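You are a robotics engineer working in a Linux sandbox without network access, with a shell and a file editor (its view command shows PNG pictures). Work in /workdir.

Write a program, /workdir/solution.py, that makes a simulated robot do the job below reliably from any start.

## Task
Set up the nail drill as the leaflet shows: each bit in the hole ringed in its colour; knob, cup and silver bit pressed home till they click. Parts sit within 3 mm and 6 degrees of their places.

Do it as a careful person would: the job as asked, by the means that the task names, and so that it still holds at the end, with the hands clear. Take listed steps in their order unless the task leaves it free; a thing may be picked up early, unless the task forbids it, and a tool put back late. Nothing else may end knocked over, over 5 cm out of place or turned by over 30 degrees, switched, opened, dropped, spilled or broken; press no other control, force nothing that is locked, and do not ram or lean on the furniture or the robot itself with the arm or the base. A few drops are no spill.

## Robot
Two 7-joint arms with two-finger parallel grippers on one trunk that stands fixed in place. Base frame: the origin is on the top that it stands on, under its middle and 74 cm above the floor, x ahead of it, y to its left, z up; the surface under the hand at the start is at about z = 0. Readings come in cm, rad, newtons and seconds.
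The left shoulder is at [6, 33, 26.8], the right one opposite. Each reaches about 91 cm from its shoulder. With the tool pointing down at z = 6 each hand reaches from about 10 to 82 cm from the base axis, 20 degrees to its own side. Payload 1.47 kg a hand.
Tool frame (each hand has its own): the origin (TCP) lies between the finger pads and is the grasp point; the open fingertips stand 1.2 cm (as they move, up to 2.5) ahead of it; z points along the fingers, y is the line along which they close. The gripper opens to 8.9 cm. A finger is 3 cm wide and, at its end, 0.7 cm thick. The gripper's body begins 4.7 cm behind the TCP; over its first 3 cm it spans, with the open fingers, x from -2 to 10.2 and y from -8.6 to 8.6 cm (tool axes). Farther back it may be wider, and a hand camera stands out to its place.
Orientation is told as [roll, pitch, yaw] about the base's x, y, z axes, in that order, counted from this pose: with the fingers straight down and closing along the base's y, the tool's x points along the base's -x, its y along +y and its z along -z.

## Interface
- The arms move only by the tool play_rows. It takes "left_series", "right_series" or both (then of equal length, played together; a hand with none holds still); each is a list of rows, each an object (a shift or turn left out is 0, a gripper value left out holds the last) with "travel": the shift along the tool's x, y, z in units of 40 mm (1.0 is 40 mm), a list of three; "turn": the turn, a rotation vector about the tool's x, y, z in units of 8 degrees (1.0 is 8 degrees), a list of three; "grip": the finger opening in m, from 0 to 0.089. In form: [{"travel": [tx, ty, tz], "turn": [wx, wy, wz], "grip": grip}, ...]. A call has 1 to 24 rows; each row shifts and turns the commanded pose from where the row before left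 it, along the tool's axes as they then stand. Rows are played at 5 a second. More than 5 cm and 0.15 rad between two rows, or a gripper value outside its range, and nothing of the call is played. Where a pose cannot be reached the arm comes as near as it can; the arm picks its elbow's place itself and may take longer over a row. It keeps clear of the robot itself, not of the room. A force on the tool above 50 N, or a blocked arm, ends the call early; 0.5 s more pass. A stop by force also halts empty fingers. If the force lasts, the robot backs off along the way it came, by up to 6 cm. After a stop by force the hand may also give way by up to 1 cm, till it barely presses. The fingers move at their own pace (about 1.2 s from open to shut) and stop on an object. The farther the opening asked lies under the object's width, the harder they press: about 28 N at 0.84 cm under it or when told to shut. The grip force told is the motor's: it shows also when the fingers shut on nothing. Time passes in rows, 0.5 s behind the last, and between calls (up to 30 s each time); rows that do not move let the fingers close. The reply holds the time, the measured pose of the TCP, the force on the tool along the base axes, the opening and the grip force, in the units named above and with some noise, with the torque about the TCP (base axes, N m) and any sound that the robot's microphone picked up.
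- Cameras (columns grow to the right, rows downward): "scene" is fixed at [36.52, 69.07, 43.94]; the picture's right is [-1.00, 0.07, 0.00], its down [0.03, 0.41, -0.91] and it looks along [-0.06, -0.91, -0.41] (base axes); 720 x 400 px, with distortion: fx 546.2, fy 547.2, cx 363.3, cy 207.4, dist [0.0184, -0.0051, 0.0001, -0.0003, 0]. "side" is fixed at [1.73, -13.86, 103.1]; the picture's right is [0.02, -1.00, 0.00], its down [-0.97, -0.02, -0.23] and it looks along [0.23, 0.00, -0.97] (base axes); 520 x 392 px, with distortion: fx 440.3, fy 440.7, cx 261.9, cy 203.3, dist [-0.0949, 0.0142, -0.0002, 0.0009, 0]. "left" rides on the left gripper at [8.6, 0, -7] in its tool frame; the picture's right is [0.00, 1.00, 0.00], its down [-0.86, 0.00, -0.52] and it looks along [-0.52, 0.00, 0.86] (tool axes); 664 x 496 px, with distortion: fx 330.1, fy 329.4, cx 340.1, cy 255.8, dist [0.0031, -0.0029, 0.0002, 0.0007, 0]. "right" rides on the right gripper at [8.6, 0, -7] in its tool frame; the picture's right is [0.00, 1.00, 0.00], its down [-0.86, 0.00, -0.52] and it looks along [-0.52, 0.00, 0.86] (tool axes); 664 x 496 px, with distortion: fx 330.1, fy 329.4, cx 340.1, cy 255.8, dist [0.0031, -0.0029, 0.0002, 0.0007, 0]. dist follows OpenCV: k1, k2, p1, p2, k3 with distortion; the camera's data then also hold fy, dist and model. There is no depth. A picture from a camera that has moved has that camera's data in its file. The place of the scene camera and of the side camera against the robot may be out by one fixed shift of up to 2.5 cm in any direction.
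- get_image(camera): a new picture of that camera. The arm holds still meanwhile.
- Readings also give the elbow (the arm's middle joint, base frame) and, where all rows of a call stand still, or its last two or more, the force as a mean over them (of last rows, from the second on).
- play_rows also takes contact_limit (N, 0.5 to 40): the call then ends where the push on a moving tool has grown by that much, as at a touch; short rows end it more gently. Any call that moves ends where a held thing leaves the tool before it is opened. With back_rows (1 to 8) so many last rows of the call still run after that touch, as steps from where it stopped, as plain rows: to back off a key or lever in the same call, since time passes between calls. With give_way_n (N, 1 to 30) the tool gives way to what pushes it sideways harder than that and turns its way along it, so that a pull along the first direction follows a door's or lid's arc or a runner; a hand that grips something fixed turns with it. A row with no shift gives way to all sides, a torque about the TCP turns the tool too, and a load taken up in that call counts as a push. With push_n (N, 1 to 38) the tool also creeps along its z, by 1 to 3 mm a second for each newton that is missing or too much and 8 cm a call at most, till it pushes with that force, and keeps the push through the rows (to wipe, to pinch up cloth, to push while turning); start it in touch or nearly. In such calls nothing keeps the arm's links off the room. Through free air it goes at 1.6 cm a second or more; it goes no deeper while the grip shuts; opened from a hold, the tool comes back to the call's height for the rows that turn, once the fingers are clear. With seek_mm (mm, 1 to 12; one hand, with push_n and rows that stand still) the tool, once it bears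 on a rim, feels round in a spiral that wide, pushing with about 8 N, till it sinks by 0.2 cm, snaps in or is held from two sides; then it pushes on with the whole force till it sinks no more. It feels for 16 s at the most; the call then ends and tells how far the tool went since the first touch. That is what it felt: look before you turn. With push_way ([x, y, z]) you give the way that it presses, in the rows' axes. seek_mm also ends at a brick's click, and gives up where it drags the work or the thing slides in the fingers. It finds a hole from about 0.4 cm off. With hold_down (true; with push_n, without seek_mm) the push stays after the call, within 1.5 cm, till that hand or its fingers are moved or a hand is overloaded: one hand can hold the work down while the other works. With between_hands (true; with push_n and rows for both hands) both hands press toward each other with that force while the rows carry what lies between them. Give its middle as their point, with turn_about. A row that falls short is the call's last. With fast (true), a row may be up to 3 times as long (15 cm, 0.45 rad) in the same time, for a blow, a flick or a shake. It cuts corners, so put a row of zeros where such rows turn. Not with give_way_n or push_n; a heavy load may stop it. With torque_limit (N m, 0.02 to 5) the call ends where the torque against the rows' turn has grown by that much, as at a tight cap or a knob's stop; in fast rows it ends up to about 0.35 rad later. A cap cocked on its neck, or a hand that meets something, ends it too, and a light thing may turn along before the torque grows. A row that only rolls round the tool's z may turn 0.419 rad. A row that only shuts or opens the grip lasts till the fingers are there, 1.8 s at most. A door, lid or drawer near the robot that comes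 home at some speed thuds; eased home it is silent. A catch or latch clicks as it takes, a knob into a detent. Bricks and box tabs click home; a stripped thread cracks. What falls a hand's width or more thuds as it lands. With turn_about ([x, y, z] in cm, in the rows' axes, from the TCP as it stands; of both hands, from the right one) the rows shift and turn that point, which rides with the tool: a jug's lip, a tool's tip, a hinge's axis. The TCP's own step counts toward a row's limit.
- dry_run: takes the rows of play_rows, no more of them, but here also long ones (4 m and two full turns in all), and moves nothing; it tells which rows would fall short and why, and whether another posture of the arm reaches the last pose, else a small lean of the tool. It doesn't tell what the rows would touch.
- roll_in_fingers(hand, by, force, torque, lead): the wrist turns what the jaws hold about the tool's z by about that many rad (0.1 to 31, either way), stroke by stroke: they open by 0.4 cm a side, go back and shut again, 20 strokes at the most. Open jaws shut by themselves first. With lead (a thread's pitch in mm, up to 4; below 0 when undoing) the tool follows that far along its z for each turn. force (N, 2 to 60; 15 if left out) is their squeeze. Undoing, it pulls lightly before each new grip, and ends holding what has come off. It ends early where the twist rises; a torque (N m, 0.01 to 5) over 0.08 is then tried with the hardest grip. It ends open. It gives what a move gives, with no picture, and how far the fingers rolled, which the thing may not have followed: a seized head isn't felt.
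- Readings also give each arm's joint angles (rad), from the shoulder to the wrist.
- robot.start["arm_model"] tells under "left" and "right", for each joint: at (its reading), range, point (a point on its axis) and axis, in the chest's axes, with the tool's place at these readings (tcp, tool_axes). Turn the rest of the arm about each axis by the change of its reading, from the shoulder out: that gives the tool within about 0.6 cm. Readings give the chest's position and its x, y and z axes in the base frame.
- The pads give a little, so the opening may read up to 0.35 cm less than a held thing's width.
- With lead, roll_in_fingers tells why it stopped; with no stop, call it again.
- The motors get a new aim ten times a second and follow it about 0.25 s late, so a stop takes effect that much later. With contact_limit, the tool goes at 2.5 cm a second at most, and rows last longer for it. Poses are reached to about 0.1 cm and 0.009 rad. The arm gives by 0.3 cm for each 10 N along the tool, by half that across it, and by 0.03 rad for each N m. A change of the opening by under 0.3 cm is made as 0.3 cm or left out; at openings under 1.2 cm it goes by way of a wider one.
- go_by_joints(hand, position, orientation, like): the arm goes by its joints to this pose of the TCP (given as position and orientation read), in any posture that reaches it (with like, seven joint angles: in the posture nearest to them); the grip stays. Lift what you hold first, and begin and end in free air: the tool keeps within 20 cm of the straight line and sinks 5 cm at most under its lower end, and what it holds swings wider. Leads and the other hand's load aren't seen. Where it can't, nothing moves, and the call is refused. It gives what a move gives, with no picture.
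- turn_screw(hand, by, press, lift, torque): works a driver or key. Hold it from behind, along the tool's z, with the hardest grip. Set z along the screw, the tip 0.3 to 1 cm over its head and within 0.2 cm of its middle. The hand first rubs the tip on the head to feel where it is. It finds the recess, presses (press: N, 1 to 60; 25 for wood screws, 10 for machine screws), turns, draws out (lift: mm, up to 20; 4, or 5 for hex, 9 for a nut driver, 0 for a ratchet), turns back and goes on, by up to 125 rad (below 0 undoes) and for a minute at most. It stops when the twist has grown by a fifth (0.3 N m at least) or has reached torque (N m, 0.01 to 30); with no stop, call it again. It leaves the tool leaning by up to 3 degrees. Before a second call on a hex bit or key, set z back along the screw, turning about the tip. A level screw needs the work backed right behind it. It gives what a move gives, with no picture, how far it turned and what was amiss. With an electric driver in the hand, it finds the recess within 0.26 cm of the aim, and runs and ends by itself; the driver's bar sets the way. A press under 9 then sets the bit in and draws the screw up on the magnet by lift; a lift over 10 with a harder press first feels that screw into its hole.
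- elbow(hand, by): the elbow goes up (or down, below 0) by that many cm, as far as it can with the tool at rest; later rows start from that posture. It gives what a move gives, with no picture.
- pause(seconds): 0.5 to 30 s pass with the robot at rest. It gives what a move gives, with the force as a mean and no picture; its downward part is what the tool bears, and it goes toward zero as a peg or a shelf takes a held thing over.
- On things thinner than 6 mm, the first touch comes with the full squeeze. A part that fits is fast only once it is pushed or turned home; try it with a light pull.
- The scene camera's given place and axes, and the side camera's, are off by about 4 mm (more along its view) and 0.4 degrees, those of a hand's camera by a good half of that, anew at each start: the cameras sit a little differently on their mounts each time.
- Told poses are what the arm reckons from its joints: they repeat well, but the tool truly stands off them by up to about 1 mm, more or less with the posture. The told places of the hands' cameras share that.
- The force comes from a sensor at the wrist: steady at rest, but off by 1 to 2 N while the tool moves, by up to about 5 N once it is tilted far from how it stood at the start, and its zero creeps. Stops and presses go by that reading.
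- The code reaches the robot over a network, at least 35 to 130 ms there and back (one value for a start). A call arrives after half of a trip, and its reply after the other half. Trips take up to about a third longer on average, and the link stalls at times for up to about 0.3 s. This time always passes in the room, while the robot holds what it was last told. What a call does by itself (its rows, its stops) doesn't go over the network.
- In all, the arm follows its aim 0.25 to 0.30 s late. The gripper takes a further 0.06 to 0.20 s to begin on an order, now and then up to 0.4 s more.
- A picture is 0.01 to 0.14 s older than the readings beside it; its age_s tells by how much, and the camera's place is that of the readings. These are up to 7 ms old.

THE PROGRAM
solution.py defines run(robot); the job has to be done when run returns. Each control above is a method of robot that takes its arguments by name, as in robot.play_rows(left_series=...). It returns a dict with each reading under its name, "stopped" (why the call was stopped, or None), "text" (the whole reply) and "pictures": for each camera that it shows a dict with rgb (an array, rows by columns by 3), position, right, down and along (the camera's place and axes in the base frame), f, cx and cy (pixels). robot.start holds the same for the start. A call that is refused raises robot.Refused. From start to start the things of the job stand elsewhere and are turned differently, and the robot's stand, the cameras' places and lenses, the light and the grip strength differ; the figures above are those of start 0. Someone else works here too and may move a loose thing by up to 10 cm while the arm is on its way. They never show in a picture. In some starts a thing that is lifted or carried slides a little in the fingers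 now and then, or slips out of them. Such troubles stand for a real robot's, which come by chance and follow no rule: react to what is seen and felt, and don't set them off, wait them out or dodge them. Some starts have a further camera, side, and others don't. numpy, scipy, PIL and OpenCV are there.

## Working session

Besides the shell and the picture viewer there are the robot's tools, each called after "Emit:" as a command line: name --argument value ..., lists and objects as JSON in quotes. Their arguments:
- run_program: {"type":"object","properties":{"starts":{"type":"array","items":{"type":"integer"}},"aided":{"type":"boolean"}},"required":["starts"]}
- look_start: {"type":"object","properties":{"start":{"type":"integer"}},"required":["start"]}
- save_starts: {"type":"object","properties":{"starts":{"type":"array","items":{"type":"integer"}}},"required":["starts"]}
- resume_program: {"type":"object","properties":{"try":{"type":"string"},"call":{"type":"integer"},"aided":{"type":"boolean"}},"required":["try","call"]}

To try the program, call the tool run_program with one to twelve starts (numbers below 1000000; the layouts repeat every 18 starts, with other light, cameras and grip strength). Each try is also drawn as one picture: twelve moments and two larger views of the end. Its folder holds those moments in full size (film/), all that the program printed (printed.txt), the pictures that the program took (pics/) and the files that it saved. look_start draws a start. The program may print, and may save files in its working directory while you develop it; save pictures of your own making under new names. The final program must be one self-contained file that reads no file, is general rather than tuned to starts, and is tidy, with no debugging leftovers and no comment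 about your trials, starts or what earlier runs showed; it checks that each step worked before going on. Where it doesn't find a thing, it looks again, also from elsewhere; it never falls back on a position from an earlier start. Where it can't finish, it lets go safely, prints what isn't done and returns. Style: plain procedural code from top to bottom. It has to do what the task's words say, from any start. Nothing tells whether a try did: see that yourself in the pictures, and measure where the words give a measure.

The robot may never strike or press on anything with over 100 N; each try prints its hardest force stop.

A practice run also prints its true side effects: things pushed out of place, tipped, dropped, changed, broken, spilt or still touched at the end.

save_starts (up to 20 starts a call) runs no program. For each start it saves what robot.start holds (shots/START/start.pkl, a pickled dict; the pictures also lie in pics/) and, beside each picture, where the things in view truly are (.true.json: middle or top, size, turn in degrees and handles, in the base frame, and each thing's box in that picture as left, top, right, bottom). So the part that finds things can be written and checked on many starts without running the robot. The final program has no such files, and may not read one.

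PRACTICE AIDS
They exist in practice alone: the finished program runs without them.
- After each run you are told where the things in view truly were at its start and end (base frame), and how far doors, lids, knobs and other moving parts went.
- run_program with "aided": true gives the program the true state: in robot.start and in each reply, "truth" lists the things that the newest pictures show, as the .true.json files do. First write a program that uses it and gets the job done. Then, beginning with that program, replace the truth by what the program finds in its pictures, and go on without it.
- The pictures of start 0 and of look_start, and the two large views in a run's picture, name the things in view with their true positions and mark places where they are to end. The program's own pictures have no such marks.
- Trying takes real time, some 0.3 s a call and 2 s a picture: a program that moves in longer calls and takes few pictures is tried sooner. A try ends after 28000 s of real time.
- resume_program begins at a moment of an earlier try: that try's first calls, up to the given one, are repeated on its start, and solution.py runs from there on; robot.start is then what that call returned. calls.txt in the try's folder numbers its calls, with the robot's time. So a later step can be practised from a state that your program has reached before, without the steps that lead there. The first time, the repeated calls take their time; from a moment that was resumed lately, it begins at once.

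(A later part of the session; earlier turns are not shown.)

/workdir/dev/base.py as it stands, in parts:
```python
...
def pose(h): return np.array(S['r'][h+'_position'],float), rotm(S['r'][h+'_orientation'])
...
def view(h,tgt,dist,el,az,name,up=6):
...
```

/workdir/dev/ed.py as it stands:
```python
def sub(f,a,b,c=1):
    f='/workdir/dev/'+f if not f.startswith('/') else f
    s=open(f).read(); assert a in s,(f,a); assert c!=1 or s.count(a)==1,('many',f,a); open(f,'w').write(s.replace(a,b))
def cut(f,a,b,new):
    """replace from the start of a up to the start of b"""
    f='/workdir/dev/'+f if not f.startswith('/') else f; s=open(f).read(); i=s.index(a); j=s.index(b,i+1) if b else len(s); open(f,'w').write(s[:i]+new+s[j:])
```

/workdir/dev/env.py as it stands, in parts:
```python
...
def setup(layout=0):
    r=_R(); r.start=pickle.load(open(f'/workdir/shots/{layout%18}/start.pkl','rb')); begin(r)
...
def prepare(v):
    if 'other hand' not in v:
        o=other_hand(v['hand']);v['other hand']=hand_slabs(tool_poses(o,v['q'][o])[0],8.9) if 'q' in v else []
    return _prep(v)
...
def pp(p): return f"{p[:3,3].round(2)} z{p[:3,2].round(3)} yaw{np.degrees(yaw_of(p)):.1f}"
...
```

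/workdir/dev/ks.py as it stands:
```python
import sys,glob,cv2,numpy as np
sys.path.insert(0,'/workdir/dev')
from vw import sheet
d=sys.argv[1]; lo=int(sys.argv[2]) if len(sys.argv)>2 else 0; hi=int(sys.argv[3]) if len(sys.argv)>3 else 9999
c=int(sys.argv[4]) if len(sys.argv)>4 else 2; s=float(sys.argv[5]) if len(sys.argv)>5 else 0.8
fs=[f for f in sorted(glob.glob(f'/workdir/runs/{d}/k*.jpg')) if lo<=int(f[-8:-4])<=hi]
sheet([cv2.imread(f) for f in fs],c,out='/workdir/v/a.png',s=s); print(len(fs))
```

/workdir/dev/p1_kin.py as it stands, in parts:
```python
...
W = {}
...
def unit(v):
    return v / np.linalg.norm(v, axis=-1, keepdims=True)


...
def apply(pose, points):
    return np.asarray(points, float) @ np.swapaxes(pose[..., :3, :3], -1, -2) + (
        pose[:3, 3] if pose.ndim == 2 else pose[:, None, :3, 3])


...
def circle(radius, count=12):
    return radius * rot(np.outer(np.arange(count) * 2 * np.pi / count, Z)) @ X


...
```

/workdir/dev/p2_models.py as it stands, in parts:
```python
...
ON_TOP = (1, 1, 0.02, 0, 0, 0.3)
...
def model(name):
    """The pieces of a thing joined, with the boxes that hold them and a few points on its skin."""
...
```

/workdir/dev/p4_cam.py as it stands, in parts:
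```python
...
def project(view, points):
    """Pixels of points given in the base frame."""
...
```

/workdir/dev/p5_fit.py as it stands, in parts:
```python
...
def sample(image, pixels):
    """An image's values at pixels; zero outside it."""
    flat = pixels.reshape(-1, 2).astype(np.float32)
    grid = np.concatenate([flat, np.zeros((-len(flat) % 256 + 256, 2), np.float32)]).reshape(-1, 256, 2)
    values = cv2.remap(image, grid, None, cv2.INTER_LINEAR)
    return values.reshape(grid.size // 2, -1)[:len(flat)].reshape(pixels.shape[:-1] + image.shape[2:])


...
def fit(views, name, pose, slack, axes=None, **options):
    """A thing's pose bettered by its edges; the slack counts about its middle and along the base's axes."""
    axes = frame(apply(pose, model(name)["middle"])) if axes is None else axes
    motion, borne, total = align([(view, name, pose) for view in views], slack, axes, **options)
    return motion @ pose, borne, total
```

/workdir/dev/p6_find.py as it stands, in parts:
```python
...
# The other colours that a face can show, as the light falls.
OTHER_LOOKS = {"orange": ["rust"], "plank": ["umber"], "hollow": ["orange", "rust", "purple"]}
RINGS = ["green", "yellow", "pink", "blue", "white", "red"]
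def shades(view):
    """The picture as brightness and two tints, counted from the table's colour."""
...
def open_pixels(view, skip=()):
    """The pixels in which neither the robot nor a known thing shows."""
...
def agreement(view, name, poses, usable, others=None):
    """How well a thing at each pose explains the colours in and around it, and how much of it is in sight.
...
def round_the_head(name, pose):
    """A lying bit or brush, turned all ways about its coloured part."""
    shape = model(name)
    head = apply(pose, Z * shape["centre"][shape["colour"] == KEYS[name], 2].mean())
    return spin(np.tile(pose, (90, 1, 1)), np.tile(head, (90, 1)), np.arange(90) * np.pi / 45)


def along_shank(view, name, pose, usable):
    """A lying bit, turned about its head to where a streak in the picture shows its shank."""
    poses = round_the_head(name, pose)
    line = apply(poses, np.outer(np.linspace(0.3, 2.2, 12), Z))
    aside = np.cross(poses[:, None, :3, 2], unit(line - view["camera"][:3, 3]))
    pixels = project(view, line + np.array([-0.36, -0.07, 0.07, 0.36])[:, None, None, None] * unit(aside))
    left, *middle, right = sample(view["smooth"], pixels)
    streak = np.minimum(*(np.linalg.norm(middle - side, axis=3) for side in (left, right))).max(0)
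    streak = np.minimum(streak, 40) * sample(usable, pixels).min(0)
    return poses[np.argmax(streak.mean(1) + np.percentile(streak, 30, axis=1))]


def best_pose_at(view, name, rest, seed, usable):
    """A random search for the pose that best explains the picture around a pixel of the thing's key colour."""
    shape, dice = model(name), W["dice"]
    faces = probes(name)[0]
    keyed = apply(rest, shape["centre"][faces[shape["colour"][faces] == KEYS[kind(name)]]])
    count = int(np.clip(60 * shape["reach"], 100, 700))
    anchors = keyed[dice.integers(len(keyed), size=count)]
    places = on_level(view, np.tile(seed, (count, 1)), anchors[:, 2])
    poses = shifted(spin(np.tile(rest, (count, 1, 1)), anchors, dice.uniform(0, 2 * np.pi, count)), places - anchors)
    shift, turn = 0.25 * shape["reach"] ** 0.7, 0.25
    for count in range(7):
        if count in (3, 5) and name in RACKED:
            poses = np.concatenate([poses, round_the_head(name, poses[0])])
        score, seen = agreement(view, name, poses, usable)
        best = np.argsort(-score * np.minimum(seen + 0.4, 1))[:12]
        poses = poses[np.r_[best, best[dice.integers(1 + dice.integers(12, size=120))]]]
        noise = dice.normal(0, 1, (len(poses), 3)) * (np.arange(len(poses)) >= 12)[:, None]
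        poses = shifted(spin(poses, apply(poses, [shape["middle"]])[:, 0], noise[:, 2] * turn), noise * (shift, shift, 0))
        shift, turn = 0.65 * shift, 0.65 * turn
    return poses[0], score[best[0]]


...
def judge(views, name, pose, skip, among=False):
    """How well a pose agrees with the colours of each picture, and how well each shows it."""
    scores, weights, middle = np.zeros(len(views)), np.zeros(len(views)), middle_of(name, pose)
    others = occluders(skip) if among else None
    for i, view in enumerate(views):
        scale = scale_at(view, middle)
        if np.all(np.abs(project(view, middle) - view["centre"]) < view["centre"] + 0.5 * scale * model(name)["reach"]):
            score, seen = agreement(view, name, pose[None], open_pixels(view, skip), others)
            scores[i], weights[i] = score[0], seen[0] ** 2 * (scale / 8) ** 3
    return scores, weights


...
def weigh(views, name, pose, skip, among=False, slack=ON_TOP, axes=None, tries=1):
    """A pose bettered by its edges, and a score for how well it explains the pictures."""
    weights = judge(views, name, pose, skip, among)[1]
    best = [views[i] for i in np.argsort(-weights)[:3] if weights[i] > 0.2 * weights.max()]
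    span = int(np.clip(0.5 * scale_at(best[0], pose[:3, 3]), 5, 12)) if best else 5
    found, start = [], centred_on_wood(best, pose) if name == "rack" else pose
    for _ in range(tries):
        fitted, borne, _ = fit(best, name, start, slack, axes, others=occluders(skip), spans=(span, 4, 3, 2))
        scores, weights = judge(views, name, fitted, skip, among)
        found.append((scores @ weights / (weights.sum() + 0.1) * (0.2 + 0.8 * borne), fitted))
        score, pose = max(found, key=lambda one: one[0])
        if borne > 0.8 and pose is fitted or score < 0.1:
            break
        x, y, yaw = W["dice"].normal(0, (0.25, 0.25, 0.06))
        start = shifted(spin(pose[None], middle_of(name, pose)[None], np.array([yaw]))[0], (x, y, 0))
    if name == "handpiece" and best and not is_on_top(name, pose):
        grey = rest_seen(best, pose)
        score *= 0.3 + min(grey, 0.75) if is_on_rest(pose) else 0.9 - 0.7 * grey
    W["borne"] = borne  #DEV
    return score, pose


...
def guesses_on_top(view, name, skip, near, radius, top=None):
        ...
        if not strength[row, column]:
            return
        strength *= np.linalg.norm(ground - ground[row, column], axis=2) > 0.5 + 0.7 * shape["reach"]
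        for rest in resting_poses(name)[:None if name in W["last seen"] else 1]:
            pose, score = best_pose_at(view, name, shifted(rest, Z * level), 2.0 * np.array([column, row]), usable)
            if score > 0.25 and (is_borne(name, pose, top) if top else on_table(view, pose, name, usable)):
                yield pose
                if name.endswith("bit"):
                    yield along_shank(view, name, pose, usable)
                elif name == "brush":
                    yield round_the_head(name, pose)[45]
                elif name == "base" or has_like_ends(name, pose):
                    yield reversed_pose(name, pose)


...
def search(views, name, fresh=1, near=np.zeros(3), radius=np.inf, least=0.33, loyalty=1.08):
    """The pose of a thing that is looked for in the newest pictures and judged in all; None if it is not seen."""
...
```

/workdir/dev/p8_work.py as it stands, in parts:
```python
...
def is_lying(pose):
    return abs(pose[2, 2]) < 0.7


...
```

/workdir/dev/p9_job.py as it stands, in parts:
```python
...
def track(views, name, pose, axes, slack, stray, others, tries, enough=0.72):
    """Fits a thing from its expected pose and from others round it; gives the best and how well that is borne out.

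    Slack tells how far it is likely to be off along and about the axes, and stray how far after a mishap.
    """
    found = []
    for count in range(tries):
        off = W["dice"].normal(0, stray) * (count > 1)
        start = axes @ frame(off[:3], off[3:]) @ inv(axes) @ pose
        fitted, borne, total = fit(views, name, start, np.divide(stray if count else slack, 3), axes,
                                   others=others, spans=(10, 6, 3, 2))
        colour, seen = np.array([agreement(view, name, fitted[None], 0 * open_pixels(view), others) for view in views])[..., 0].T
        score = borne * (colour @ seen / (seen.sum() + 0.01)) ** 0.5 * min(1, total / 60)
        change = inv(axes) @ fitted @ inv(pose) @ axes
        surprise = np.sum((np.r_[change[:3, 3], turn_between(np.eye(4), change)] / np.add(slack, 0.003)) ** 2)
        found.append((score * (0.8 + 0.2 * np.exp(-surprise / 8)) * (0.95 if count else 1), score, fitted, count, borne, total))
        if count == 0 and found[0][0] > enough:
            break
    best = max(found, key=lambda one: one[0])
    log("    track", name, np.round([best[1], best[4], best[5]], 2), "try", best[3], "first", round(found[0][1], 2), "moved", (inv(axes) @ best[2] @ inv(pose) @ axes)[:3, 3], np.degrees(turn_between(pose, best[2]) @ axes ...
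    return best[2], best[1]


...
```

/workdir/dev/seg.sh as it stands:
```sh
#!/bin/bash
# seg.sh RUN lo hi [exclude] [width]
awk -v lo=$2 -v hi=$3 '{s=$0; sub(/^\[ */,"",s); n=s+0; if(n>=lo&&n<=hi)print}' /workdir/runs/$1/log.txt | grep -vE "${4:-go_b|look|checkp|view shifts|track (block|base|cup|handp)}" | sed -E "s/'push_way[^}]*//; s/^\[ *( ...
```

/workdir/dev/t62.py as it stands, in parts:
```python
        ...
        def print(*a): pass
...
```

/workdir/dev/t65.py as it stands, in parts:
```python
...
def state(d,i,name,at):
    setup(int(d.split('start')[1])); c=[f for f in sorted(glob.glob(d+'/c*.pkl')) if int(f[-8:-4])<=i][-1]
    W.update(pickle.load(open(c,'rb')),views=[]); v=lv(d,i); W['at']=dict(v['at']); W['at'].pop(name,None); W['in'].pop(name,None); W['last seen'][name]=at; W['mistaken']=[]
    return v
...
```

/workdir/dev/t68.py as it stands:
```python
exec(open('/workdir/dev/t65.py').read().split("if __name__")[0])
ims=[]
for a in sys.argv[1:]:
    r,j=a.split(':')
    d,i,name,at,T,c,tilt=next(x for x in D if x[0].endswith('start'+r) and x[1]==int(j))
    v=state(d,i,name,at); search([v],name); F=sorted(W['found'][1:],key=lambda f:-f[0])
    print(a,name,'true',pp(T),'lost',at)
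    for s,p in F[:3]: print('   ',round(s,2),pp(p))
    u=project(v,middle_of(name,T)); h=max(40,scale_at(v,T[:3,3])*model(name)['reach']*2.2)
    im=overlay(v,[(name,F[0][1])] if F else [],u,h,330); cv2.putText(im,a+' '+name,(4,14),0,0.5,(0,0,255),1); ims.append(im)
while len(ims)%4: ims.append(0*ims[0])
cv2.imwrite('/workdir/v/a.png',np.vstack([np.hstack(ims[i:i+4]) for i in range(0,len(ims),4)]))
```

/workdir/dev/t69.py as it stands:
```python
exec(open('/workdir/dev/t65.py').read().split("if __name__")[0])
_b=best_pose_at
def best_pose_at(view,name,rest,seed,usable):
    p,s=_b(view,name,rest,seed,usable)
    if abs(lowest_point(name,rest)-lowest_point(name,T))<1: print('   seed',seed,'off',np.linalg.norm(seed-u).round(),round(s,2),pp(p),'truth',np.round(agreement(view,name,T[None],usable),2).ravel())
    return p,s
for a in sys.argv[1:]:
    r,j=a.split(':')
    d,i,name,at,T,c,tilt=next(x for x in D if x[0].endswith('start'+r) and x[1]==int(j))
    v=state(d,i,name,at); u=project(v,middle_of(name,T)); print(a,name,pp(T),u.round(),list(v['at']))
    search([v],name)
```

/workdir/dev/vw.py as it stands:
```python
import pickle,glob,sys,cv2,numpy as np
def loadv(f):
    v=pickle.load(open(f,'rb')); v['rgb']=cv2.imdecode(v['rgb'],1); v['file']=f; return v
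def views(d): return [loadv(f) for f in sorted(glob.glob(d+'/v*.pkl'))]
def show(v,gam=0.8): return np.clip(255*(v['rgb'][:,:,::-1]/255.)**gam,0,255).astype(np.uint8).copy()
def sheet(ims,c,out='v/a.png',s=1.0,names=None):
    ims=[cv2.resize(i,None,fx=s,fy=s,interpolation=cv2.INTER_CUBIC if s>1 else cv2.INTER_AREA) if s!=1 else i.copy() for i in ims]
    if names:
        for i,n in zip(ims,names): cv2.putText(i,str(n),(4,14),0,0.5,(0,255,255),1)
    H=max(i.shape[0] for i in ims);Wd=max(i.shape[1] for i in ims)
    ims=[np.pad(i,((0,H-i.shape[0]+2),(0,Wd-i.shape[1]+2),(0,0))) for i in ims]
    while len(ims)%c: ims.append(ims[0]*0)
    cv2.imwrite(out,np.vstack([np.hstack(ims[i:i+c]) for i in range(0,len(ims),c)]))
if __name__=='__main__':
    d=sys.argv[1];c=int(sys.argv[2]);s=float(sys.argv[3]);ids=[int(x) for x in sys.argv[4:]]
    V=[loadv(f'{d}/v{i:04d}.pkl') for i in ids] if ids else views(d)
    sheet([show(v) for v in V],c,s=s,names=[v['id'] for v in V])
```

```bash
cd /workdir; python3 dev/t68.py 45:170 45:172 39:525 39:519 40:570 39:622 39:771 40:67 45:1054 36:472 45:853 45:449 | cut -c1-150;  python3 dev/t69.py 40:67 39:771 | cut -c1-200
```

```text
45:170 green bit true [41.02 14.05  0.5 ] z[ 0.035 -0.999  0.   ] yaw2.0 lost [37.17 10.32  8.21]
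    0.44 [40.62  7.06  0.2 ] z[0.152 0.983 0.105] yaw171.2
    0.29 [41.39 14.17  0.2 ] z[-0.074 -0.992  0.105] yaw-4.3
45:172 green bit true [41.02 14.05  0.5 ] z[ 0.035 -0.999  0.   ] yaw2.0 lost [37.17 10.32  8.21]
    0.53 [40.71  7.06  0.2 ] z[0.141 0.984 0.105] yaw171.8
    0.52 [40.93 14.09  0.2 ] z[ 0.071 -0.992  0.105] yaw4.1
    0.11 [45.66 15.21  5.6 ] z[-0.907 -0.407  0.105] yaw-65.8
39:525 hood true [50.5  31.3   5.55] z[ 0.  0. -1.] yaw93.0 lost [35.38 30.62 12.51]
    0.88 [51.67 34.78  7.85] z[-0.078  0.997  0.   ] yaw94.5
    0.87 [49.36 35.15  7.85] z[-0.111  0.994  0.   ] yaw96.4
    0.87 [49.35 35.13  7.85] z[-0.109  0.994  0.   ] yaw96.2
39:519 hood true [50.5  31.3   5.55] z[ 0.  0. -1.] yaw93.0 lost [35.38 30.62 12.51]
    0.39 [51.68 31.14  0.03] z[0. 0. 1.] yaw93.6
    0.39 [51.71 30.52  0.03] z[0. 0. 1.] yaw94.1
    0.39 [51.68 31.13  0.03] z[0. 0. 1.] yaw93.6
40:570 hood true [46.4  -6.3   5.55] z[-0. -0. -1.] yaw-48.0 lost [35.87 -7.55 12.54]
    0.37 [47.46 -5.6   0.03] z[0. 0. 1.] yaw132.0
    0.32 [45.75 -6.92 -0.03] z[0. 0. 1.] yaw132.0
    0.31 [47.93 -6.14 -0.  ] z[0. 0. 1.] yaw-48.1
39:622 knob true [18.51  9.46  1.4 ] z[-0.951 -0.309  0.   ] yaw-72.0 lost [19.29  9.61  7.73]
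    0.31 [18.48  9.46  1.38] z[-0.951 -0.308  0.   ] yaw-72.1
    0.3 [18.48  9.46  1.38] z[-0.952 -0.305  0.   ] yaw-72.2
    0.3 [17.05  9.08  1.39] z[0.974 0.225 0.   ] yaw103.0
39:771 handpiece true [ 10.32 -12.15   1.2 ] z[-0.454  0.891  0.   ] yaw-153.0 lost [34.41 15.71 12.89]
    0.31 [  9.91 -11.48   1.21] z[-0.449  0.893  0.   ] yaw-153.3
    0.3 [  9.91 -11.49   1.21] z[-0.448  0.894  0.   ] yaw-153.4
    0.29 [  9.89 -11.44   1.21] z[-0.45   0.893  0.   ] yaw-153.3
40:67 block true [32.5 -9.   4.8] z[0. 0. 1.] yaw-90.0 lost [32.39 -8.91 12.22]
    0.15 [ 28.49 -11.24   5.03] z[0. 0. 1.] yaw-13.6
    0.15 [25.8  -8.65  5.03] z[0. 0. 1.] yaw-87.6
    0.15 [25.85 -8.6   5.03] z[0. 0. 1.] yaw91.9
45:1054 handpiece true [ 33.5  -21.01   6.2 ] z[-0.999  0.035  0.   ] yaw-92.0 lost [ 32.84 -21.01  14.79]
    0.41 [ 33.53 -21.7    6.69] z[-0.999  0.034  0.   ] yaw-92.0
    0.23 [ 22.07 -21.09   6.69] z[ 0.998 -0.067  0.   ] yaw86.2
    0.13 [ 26.96 -19.5    6.09] z[ 0.781 -0.624  0.   ] yaw51.4
36:472 orange sleeve 2 true [ 42.59 -14.93   0.7 ] z[-0.829  0.559  0.   ] yaw-124.0 lost [ 37.18 -18.79   9.81]
    0.54 [ 42.46 -14.44   0.65] z[-0.998  0.065  0.   ] yaw-93.7
    0.53 [ 42.51 -14.45   0.65] z[-0.998  0.065  0.   ] yaw-93.7
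    0.53 [ 42.51 -14.45   0.65] z[-0.998  0.065  0.   ] yaw-93.7
45:853 hood true [46.4  12.1   1.15] z[0. 0. 1.] yaw154.0 lost [46.47 11.97 12.37]
    0.33 [47.37 11.76  0.  ] z[0. 0. 1.] yaw-26.7
    0.33 [47.37 11.76  0.  ] z[0. 0. 1.] yaw-26.7
    0.32 [48.19 11.54 -0.  ] z[0. 0. 1.] yaw-29.2
45:449 white bit true [34.86 10.62  0.15] z[-0.39  -0.918  0.07 ] yaw-23.0 lost [36.23  6.71 10.46]
    0.34 [33.76  3.86  0.14] z[-0.04   0.994  0.105] yaw-177.7
    0.27 [27.45 -5.81  5.11] z[-0.502  0.859  0.105] yaw-149.7
    0.24 [22.48 -9.83  5.1 ] z[0.953 0.285 0.105] yaw106.6
40:67 block [32.5 -9.   4.8] z[0. 0. 1.] yaw-90.0 [533. 281.] ['base', 'leaflet', 'rack', 'handpiece', 'rest', 'hood', 'cup', 'knob', 'purple sleeve 1', 'purple sleeve 2', 'orange sleeve 1', 'orange s
   seed [562. 216.] off 71.0 0.4 [29.26 -4.    5.02] z[0. 0. 1.] yaw10.9 truth [0.32 0.9 ]
   seed [446. 246.] off 94.0 0.38 [ 28.56 -11.27   5.02] z[0. 0. 1.] yaw165.6 truth [0.32 0.9 ]
   seed [498. 318.] off 51.0 0.38 [ 28.69 -10.9    5.02] z[0. 0. 1.] yaw162.6 truth [0.32 0.9 ]
   seed [392. 304.] off 143.0 0.37 [25.81 -8.63  5.02] z[0. 0. 1.] yaw-88.2 truth [0.32 0.9 ]
   seed [404. 370.] off 157.0 0.36 [ 31.45 -22.5    5.02] z[0. 0. 1.] yaw2.0 truth [0.32 0.9 ]
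   seed [488. 158.] off 131.0 0.4 [29.23 -4.    5.02] z[0. 0. 1.] yaw12.3 truth [0.32 0.9 ]
39:771 handpiece [ 10.32 -12.15   1.2 ] z[-0.454  0.891  0.   ] yaw-153.0 [339. 233.] ['base', 'leaflet', 'rest', 'rack', 'silver bit', 'block', 'red bit', 'blue bit', 'green bit', 'yellow bit', 'pink
   seed [338. 140.] off 93.0 0.67 [ 10.91 -12.97   1.8 ] z[-0.479  0.878  0.   ] yaw-151.4 truth [0.63 0.85]
   seed [338. 140.] off 93.0 0.67 [  9.98 -11.28   1.2 ] z[-0.491  0.871  0.   ] yaw-150.6 truth [0.63 0.85]
   seed [338. 238.] off 6.0 0.68 [ 10.28 -11.57   1.8 ] z[-0.586  0.811  0.   ] yaw-144.1 truth [0.63 0.85]
   seed [338. 238.] off 6.0 0.68 [ 10.08 -11.4    1.2 ] z[-0.49   0.872  0.   ] yaw-150.7 truth [0.63 0.85]
   seed [484. 102.] off 195.0 0.41 [ 10.67 -11.05   1.8 ] z[-0.726 -0.687  0.   ] yaw-46.6 truth [0.63 0.85]
   seed [484. 102.] off 195.0 0.41 [ 11.06 -10.48   1.2 ] z[-0.899 -0.438  0.   ] yaw-64.0 truth [0.63 0.85]
   seed [300. 292.] off 71.0 0.57 [  8.48 -10.64   1.8 ] z[0.053 0.999 0.   ] yaw177.0 truth [0.63 0.85]
   seed [300. 292.] off 71.0 0.68 [ 10.05 -11.37   1.2 ] z[-0.492  0.871  0.   ] yaw-150.6 truth [0.63 0.85]
   seed [300. 334.] off 109.0 0.53 [ 8.05 -9.78  1.8 ] z[0.094 0.996 0.   ] yaw174.6 truth [0.63 0.85]
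   seed [300. 334.] off 109.0 0.43 [10.12  4.75  1.2 ] z[-0.335 -0.942  0.   ] yaw-19.6 truth [0.63 0.85]
```

View /workdir/v/a.png

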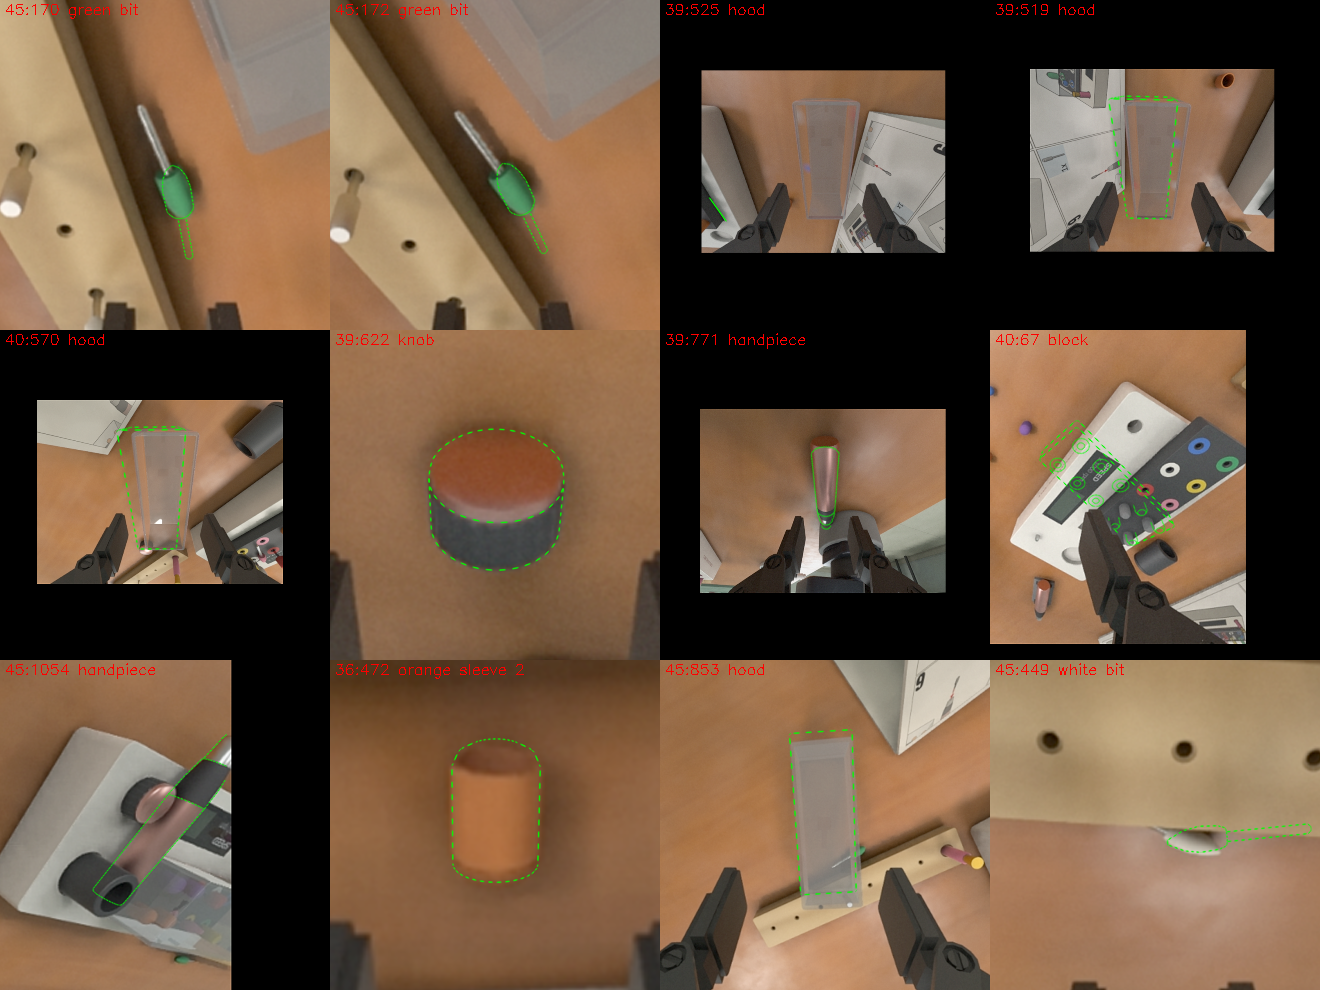

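```bash
cd /workdir; cat > /tmp/e.py <<'E'
exec(open('/workdir/dev/ed.py').read())
f='p6_find.py'
cut(f,'def along_shank(','def best_pose_at(','''def shank_seen(view, poses, usable):
    """How clearly a streak in the picture shows the shank of a bit at each pose, from 0 to 1."""
    line = apply(poses, np.outer(np.linspace(0.3, 2.2, 12), Z))
    aside = np.cross(poses[:, None, :3, 2], unit(line - view["camera"][:3, 3]))
    pixels = project(view, line + np.array([-0.36, -0.07, 0.07, 0.36])[:, None, None, None] * unit(aside))
    left, *middle, right = sample(view["smooth"], pixels)
    streak = np.minimum(*(np.linalg.norm(middle - side, axis=3) for side in (left, right))).max(0)
    shown = sample(usable, pixels).min(0)
    return np.mean(shown * np.clip((streak - 4) / 30, 0, 1) + 0.3 * (1 - shown), 1)


''')
sub(f,'''                    yield along_shank(view, name, pose, usable)
''','''                    yield round_the_head(name, pose)[shank_seen(view, round_the_head(name, pose), usable).argmax()]
''')
sub(f,'seen[0] ** 2 * (scale / 8) ** 3','seen[0] ** 2 * (min(scale, 28) / 8) ** 3')
sub(f,'''    for _ in range(tries):
        fitted, borne, _ = fit(''','''    for count in range(tries):
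        fitted, borne, _ = fit(''')
sub(f,'''        x, y, yaw = W["dice"].normal(0, (0.25, 0.25, 0.06))
''','''        spread = 0.25 + 0.07 * min(model(name)["reach"], 8) * (count % 2)
        x, y, yaw = W["dice"].normal(0, (spread, spread, 0.06))
''')
sub(f,'''    W["borne"] = borne  #DEV''','''    if name.endswith("bit") and best and is_lying(pose):
        score *= 0.8 + 0.3 * max(shank_seen(view, pose[None], open_pixels(view, skip + ("base", "block") * among))[0] for view in best)
    W["borne"] = borne  #DEV''')
sub(f,'"plank": ["umber"], "hollow"','"plank": ["umber"], "knurl": ["dark"], "hollow"')
E
python3 /tmp/e.py; cat dev/ed.py; python3 dev/t65.py 'bit|knob|hood|handpiece' > /tmp/a.txt & 
cat > dev/t71.py <<'E'
exec(open('/workdir/dev/env.py').read())
# darkness of the top of held sleeves
R=[]
for d in sorted(glob.glob('/workdir/runs/02[79]_*')):
    setup(int(d.split('start')[1]))
    for f in sorted(glob.glob(d+'/v*.pkl')):
        v=loadv(f)
        for h,(n,g) in v['held'].items():
            if 'sleeve' in n and h==v['hand']:
                v=prepare(v); p=v['tool']@g
                centre,rim=(apply(p,circle(r)+1.9*Z) for r in (0.2,0.59))
                if unit(v['camera'][:3,3]-centre[0])@p[:3,2]>0.2:
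                    i,o=(np.median(sample(shades(v),project(v,r))[:,0]) for r in (centre,rim))
                    R.append((round(float(o-i),2),round(float(i),2),d[14:],f[-8:-4],n,round(unit(v['camera'][:3,3]-centre[0])@p[:3,2],2)))
R.sort(reverse=True); print(len(R))
for r in R[:32]: print(r)
print(np.percentile([r[1] for r in R],[0,5,10,20,50,90]))
E
python3 dev/t71.py; wait; cut -c1-200 /tmp/a.txt
```

```text
def sub(f,a,b,c=1):
    f='/workdir/dev/'+f if not f.startswith('/') else f
    s=open(f).read(); assert a in s,(f,a); assert c!=1 or s.count(a)==1,('many',f,a); open(f,'w').write(s.replace(a,b))
def cut(f,a,b,new):
    """replace from the start of a up to the start of b"""
    f='/workdir/dev/'+f if not f.startswith('/') else f; s=open(f).read(); i=s.index(a); j=s.index(b,i+1) if b else len(s); open(f,'w').write(s[:i]+new+s[j:])
140
(1.9, -1.2, '027_start77', '0363', 'purple sleeve 2', np.float64(0.24))
(1.72, -1.96, '027_start32', '0318', 'purple sleeve 1', np.float64(0.7))
(1.69, -1.8, '029_start45', '0824', 'purple sleeve 2', np.float64(0.49))
(1.68, -1.13, '027_start77', '0359', 'purple sleeve 2', np.float64(0.25))
(1.66, -1.75, '029_start39', '0495', 'purple sleeve 2', np.float64(0.71))
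(1.49, -1.95, '027_start32', '0322', 'purple sleeve 1', np.float64(0.7))
(1.48, -1.73, '029_start39', '0492', 'purple sleeve 2', np.float64(0.7))
(1.46, -0.88, '027_start77', '0366', 'purple sleeve 2', np.float64(0.23))
(1.37, -1.4, '027_start52', '0357', 'orange sleeve 2', np.float64(0.49))
(1.37, -1.5, '027_start77', '0284', 'orange sleeve 1', np.float64(0.48))
(1.24, -1.35, '027_start32', '0377', 'purple sleeve 2', np.float64(0.49))
(1.24, -1.6, '027_start56', '0355', 'purple sleeve 1', np.float64(0.69))
(1.24, -1.63, '029_start45', '0828', 'purple sleeve 2', np.float64(0.5))
(1.23, -1.14, '029_start42', '0505', 'orange sleeve 2', np.float64(0.48))
(1.23, -1.48, '027_start52', '0360', 'orange sleeve 2', np.float64(0.49))
(1.2, -1.36, '027_start32', '0380', 'purple sleeve 2', np.float64(0.49))
(1.13, -1.88, '027_start31', '0267', 'purple sleeve 1', np.float64(0.7))
(1.08, -1.56, '027_start56', '0351', 'purple sleeve 1', np.float64(0.69))
(1.05, -0.41, '027_start52', '0391', 'purple sleeve 2', np.float64(0.27))
(1.04, -1.15, '029_start45', '0746', 'purple sleeve 1', np.float64(0.35))
(0.97, -1.58, '029_start39', '0488', 'purple sleeve 2', np.float64(0.7))
(0.97, -1.99, '027_start31', '0271', 'purple sleeve 1', np.float64(0.7))
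(0.9, -1.39, '027_start32', '0373', 'purple sleeve 2', np.float64(0.48))
(0.89, -1.66, '027_start77', '0287', 'orange sleeve 1', np.float64(0.48))
(0.88, -1.36, '029_start51', '0347', 'purple sleeve 2', np.float64(0.72))
(0.86, -1.29, '029_start51', '0244', 'orange sleeve 1', np.float64(0.71))
(0.86, -1.4, '027_start77', '0280', 'orange sleeve 1', np.float64(0.49))
(0.84, -1.1, '027_start56', '0384', 'orange sleeve 2', np.float64(0.69))
(0.84, -1.29, '027_start52', '0298', 'orange sleeve 1', np.float64(0.71))
(0.81, -0.26, '027_start62', '0347', 'purple sleeve 2', np.float64(0.35))
(0.79, -1.02, '027_start56', '0387', 'orange sleeve 2', np.float64(0.7))
(0.78, -1.41, '027_start52', '0353', 'orange sleeve 2', np.float64(0.5))
[-2.05  -1.752 -1.562 -1.36  -1.1   -0.527]

36 yellow bit z0.5 t90: | 178 s16 ok 0.53/0.61 | 180 s16 ok 0.54/0.70 | 183 s14 ok 0.85/0.63 | 186 s16 ok 0.59/0.63 | 188 s16 ok 0.70/0.69
36 hood z2.9 t90: | 645 s12 ok 0.53/0.61 | 647 s20 ok 0.62/0.70 | 650 s19 ok 0.71/0.73
36 knob z0.9 t0: | 735 s11 ok 0.76/0.71 | 739 s21 ok 0.64/0.58
39 red bit z0.6 t90: | 83 s5 none 0.30/0.36 | 88 s11 ok 0.83/0.83 | 91 s21 ok 0.65/0.67
39 blue bit z0.4 t83: | 145 s8 ok 0.63/0.56 | 149 s10 ok 0.74/0.74 | 151 s19 ok 0.84/0.83
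39 pink bit z0.5 t92: | 264 s9 none 0.27/0.16 | 266 s12 ok 0.65/0.60 | 268 s11 ok 0.79/0.73 | 270 s22 none 0.29/0.39
39 hood z2.8 t180: | 517 s13 ok 0.54/0.65 | 519 s20 BAD 0.39/0.64 | 522 s12 ok 0.85/0.84 | 525 s20 BAD 0.87/0.62 | 532 s19 ok 0.57/0.56
39 knob z1.4 t90: | 610 s11 none 0.30/0.43 | 612 s10 ok 0.54/0.54 | 618 s11 ok 0.72/0.74 | 622 s21 ok 0.36/0.38
39 handpiece z1.2 t90: | 756 s8 none 0.26/0.26 | 766 s6 ok 0.42/0.42 | 771 s23 none 0.31/0.55
40 pink bit z6.9 t92: | 241 s20 ok 0.62/0.68 | 243 s21 ok 0.62/0.71 | 244 s21 ok 0.60/0.69 | 246 s22 ok 0.61/0.71 | 247 s22 ok 0.64/0.71
40 hood z2.8 t180: | 566 s12 ok 0.71/0.73 | 570 s20 BAD 0.37/0.52 | 574 s15 ok 0.46/0.58 | 578 s19 ok 0.41/0.50
42 red bit z5.6 t90: | 86 s12 ok 0.59/0.66 | 91 s21 ok 0.55/0.69 | 93 s21 ok 0.59/0.67 | 95 s21 ok 0.61/0.68 | 97 s21 ok 0.60/0.67
42 hood z2.8 t0: | 586 s12 ok 0.54/0.53 | 590 s20 ok 0.78/0.79
42 knob z5.9 t0: | 634 s12 none 0.30/0.31 | 636 s12 ok 0.56/0.53 | 640 s20 ok 0.58/0.65
45 red bit z7.0 t90: | 90 s15 ok 0.66/0.74 | 93 s20 ok 0.64/0.70
45 green bit z0.5 t90: | 163 s15 ok 0.72/0.70 | 165 s12 ok 0.64/0.64 | 168 s9 ok 0.56/0.57 | 170 s20 REV 0.48/0.62 | 172 s20 REV 0.58/0.57
45 pink bit z0.5 t92: | 347 s13 ok 0.64/0.61 | 349 s18 ok 0.69/0.71 | 354 s12 ok 0.84/0.81 | 356 s20 ok 0.72/0.72
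45 white bit z0.3 t86: | 437 s13 off 0.37/0.36 | 439 s15 ok 0.61/0.60 | 447 s20 none 0.28/0.38 | 448 s20 none 0.28/0.36 | 449 s20 none 0.30/0.36
45 hood z3.9 t8: | 853 s14 none 0.33/0.55 | 855 s20 BAD 0.37/0.46
45 handpiece z6.2 t90: | 1050 s10 ok 0.43/0.52 | 1052 s13 ok 0.59/0.67 | 1054 s11 off 0.41/0.62 | 1058 s9 off 0.33/0.61 | 1063 s12 none 0.16/0.45
51 hood z2.8 t0: | 376 s7 none 0.15/0.18 | 378 s11 ok 0.61/0.59 | 382 s20 ok 0.86/0.86 | 388 s20 ok 0.68/0.65 | 394 s20 ok 0.88/0.88
51 handpiece z1.2 t90: | 727 s10 ok 0.59/0.59 | 729 s20 ok 0.53/0.53 | 731 s20 ok 0.40/0.47 | 733 s20 ok 0.53/0.54 | 735 s20 ok 0.41/0.46
 {'ok': 62, 'none': 13, 'BAD': 4, 'REV': 2, 'off': 3}
```

```bash
cd /workdir; dev/seg.sh 029_start42 345 400 "look|go_b|play" 150 | head -40; python3 dev/ks.py 029_start42 350 440 3 0.55; cat > /tmp/t.py <<'E'
exec(open('/workdir/dev/t65.py').read().split("if __name__")[0])
d,i,name,at,T,c,tilt=next(x for x in D if x[0].endswith('start45') and x[1]==170)
v=state(d,i,name,at); search([v],name)
for s,p in W['found'][1:]: print(round(s,2),pp(p),shank_seen(v,p[None],open_pixels(v,(name,))),project(v,apply(p,[0*Z,3*Z])).round(),fit([v],name,p,ON_TOP,spans=(2,))[1:], agreement(v,name,p[None],open_pixels(v,(name,))))
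print(project(v,apply(T,[0*Z,3*Z])).round())
im=cv2.resize(show(v,0.7),None,fx=1,fy=1); cv2.imwrite('/workdir/v/b.png',im)
E
python3 /tmp/t.py
```

```text
346 recheck purple sleeve 1 0.59 [ 32.69 -22.24   5.55] z[ 0.97 -0.23  0.  ] yaw76.5 -> [ 32.77 -22.26   5.55] z[ 0.96 -0.28  0.  ] yaw74.0
348 pick landing [0.04 0.03 0.11]
354 watch cost 3.7 of 1.8
356 track block [   0.63    0.8  1228.67] try 0 first 0.63 moved [-0.13  0.08 -0.12] [0.   0.   0.04]
356 track block [  0.67   0.86 849.09] try 0 first 0.67 moved [ 0.05 -0.05 -0.02] [ 0.18 -0.14  0.16]
356 view shifts [-0.01 -0.07  0.04] [ 0.04  0.12 -0.07]
356 track purple sleeve 1 [  0.58   0.73 120.29] try 1 first 0.41 moved [ 0.1  -0.07 -0.01] [0.05 3.81 0.  ]
356 part vs seat 0.58 [-0.01 -0.11  5.97] z[ 0.   -0.07  1.  ] yaw-90.1
360 track block [   0.66    0.84 1297.21] try 0 first 0.66 moved [-0.05  0.01 -0.03] [0.   0.   0.06]
360 track block [  0.69   0.9  757.12] try 0 first 0.69 moved [ 0.04 -0.05 -0.04] [ 0.13 -0.18  0.19]
360 view shifts [ 0.   -0.04  0.06] [ 0.01  0.12 -0.06]
360 track purple sleeve 1 [  0.54   0.67 118.03] try 0 first 0.54 moved [ 0.02 -0.01  0.01] [ 0.02  0.27 -0.  ]
360 part vs seat 0.54 [ 0.01 -0.02  2.17] z[ 0.   -0.01  1.  ] yaw-90.1
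361 inserted to 1.79 short 0.94 of 1.4 [0.01 0.03 1.79] z[-0. -0.  1.] yaw-90.1
362 sought to 1.67 [0.13 0.51 1.67] z[-0.    0.02  1.  ] yaw-90.1 ", 'the right tool went since the first touch: [0.5, -0.13, -0.16]']
367 track block [   0.65    0.82 1318.68] try 0 first 0.65 moved [ 0.06  0.04 -0.07] [ 0.    0.   -0.08]
367 track block [  0.7    0.91 737.27] try 0 first 0.7 moved [ 0.03 -0.06 -0.04] [ 0.13 -0.15  0.13]
367 view shifts [ 0.   -0.05  0.07] [-0.    0.12 -0.07]
367 track purple sleeve 1 [  0.57   0.71 116.92] try 1 first 0.48 moved [-0.01 -0.01  0.02] [-0.07  2.02 -0.  ]
367 part vs seat 0.57 [-0.15  0.04  2.24] z[ 0.   -0.03  1.  ] yaw-89.4
368 inserted to 1.86 short 0.99 of 1.4 [-0.05 -0.02  1.86] z[-0.  0.  1.] yaw-89.5
369 sought to 1.71 [0.19 0.29 1.71] z[-0.01  0.01  1.  ] yaw-90.6 ", 'the right tool went since the first touch: [0.31, -0.27, -0.13]']
373 watch cost 5.0 of 1.6
376 track block [   0.68    0.88 1063.67] try 0 first 0.68 moved [ 0.25 -0.08 -0.07] [ 0.    0.   -0.56]
376 track block [  0.72   0.93 519.74] try 0 first 0.72 moved [-0.01 -0.03 -0.05] [ 0.07 -0.15  0.04]
376 view shifts [ 0.04 -0.03  0.06] [-0.08  0.07 -0.05]
376 track purple sleeve 1 [  0.65   0.81 102.44] try 0 first 0.65 moved [ 0.01  0.   -0.  ] [0.01 0.04 0.  ]
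376 part vs seat 0.65 [-0.25  0.06  2.27] z[-0. -0.  1.] yaw-89.0
379 track block [   0.72    0.93 1041.76] try 0 first 0.72 moved [-0.06 -0.02 -0.06] [0.   0.   0.05]
379 track block [  0.72   0.95 510.94] try 0 first 0.72 moved [-0.03 -0.02 -0.02] [ 0.07 -0.17  0.03]
379 view shifts [ 0.05 -0.03  0.05] [-0.11  0.04 -0.04]
379 track purple sleeve 1 [  0.67   0.84 101.44] try 0 first 0.67 moved [-0.01 -0.01 -0.  ] [ 0.03  0.14 -0.  ]
379 part vs seat 0.67 [0.11 0.02 2.13] z[-0.   -0.01  1.  ] yaw-89.1
380 inserted to 1.85 short 0.98 of 1.4 [-0.06 -0.03  1.85] z[0.   0.01 1.  ] yaw-88.9
381 sought to 1.72 [0.1  0.58 1.72] z[0.01 0.01 1.  ] yaw-89.8 ", 'the right tool went since the first touch: [0.61, -0.22, -0.15]']
386 track block [   0.68    0.87 1048.5 ] try 0 first 0.68 moved [ 0.06 -0.   -0.06] [ 0.    0.   -0.19]
386 track block [  0.69   0.93 531.07] try 0 first 0.69 moved [-0.04  0.01 -0.09] [ 0.07 -0.16 -0.  ]
386 view shifts [ 0.04 -0.03  0.06] [-0.12  0.1  -0.01]
386 track purple sleeve 1 [  0.64   0.79 101.95] try 0 first 0.64 moved [-0.    0.01 -0.02] [0.02 0.   0.  ]
386 part vs seat 0.64 [-0.09  0.01  2.18] z[ 0. -0.  1.] yaw-88.7
12
0.48 [40.62  7.06  0.2 ] z[0.152 0.983 0.105] yaw171.2 [0.987] [[357. 261.]
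 [350. 224.]] (np.float64(0.7011451976386827), np.float64(149.5443697490038)) (array([0.574]), array([1.]))
0.32 [41.39 14.17  0.2 ] z[-0.074 -0.992  0.105] yaw-4.3 [1.] [[330. 149.]
 [345. 206.]] (np.float64(0.4991695173140325), np.float64(229.86208080361143)) (array([0.497]), array([1.]))
[[323. 157.]
 [345. 208.]]
```

View /workdir/v/a.png

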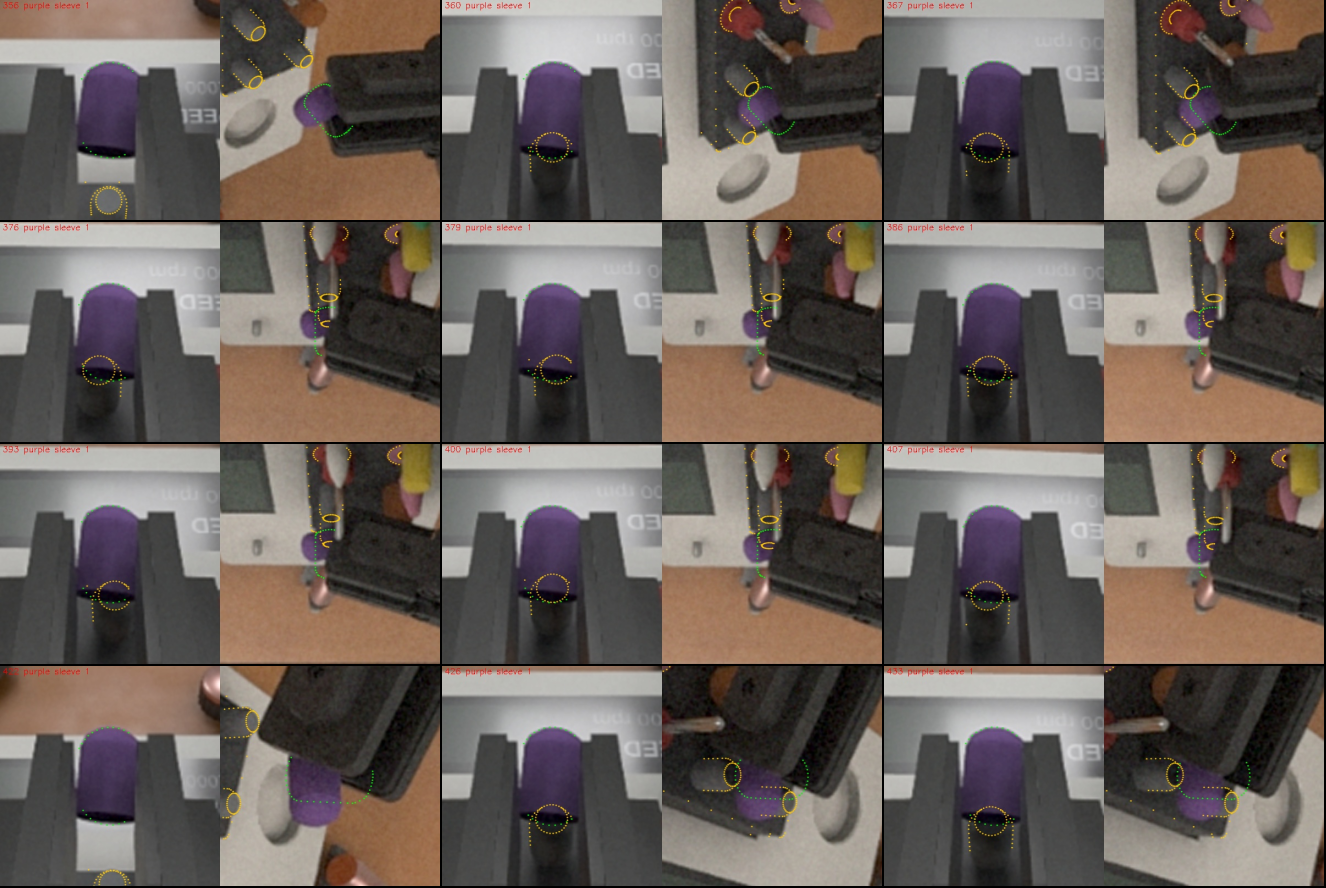

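```bash
cd /workdir; cat >> /tmp/t.py <<'E'
p=W['found'][1][1]; p=max(W['found'][1:],key=lambda f:f[0])[1]
px=project(v,apply(p,np.outer(np.linspace(0.3,2.2,4),Z))); print(px.round()); print(sample(v['smooth'],px).round()); print(sample(v['smooth'],px+(8,0)).round())
cv2.imwrite('/workdir/v/b.png',cv2.resize(v['rgb'][120:300,260:440,::-1],None,fx=3,fy=3))
E
python3 /tmp/t.py | tail -12
```

```text
[[356. 257.]
 [355. 250.]
 [353. 243.]
 [352. 235.]]
[[103.  61.  33.]
 [108.  64.  35.]
 [109.  64.  36.]
 [ 89.  74.  41.]]
[[136.  79.  42.]
 [134.  78.  41.]
 [136.  80.  42.]
 [134.  79.  44.]]
```

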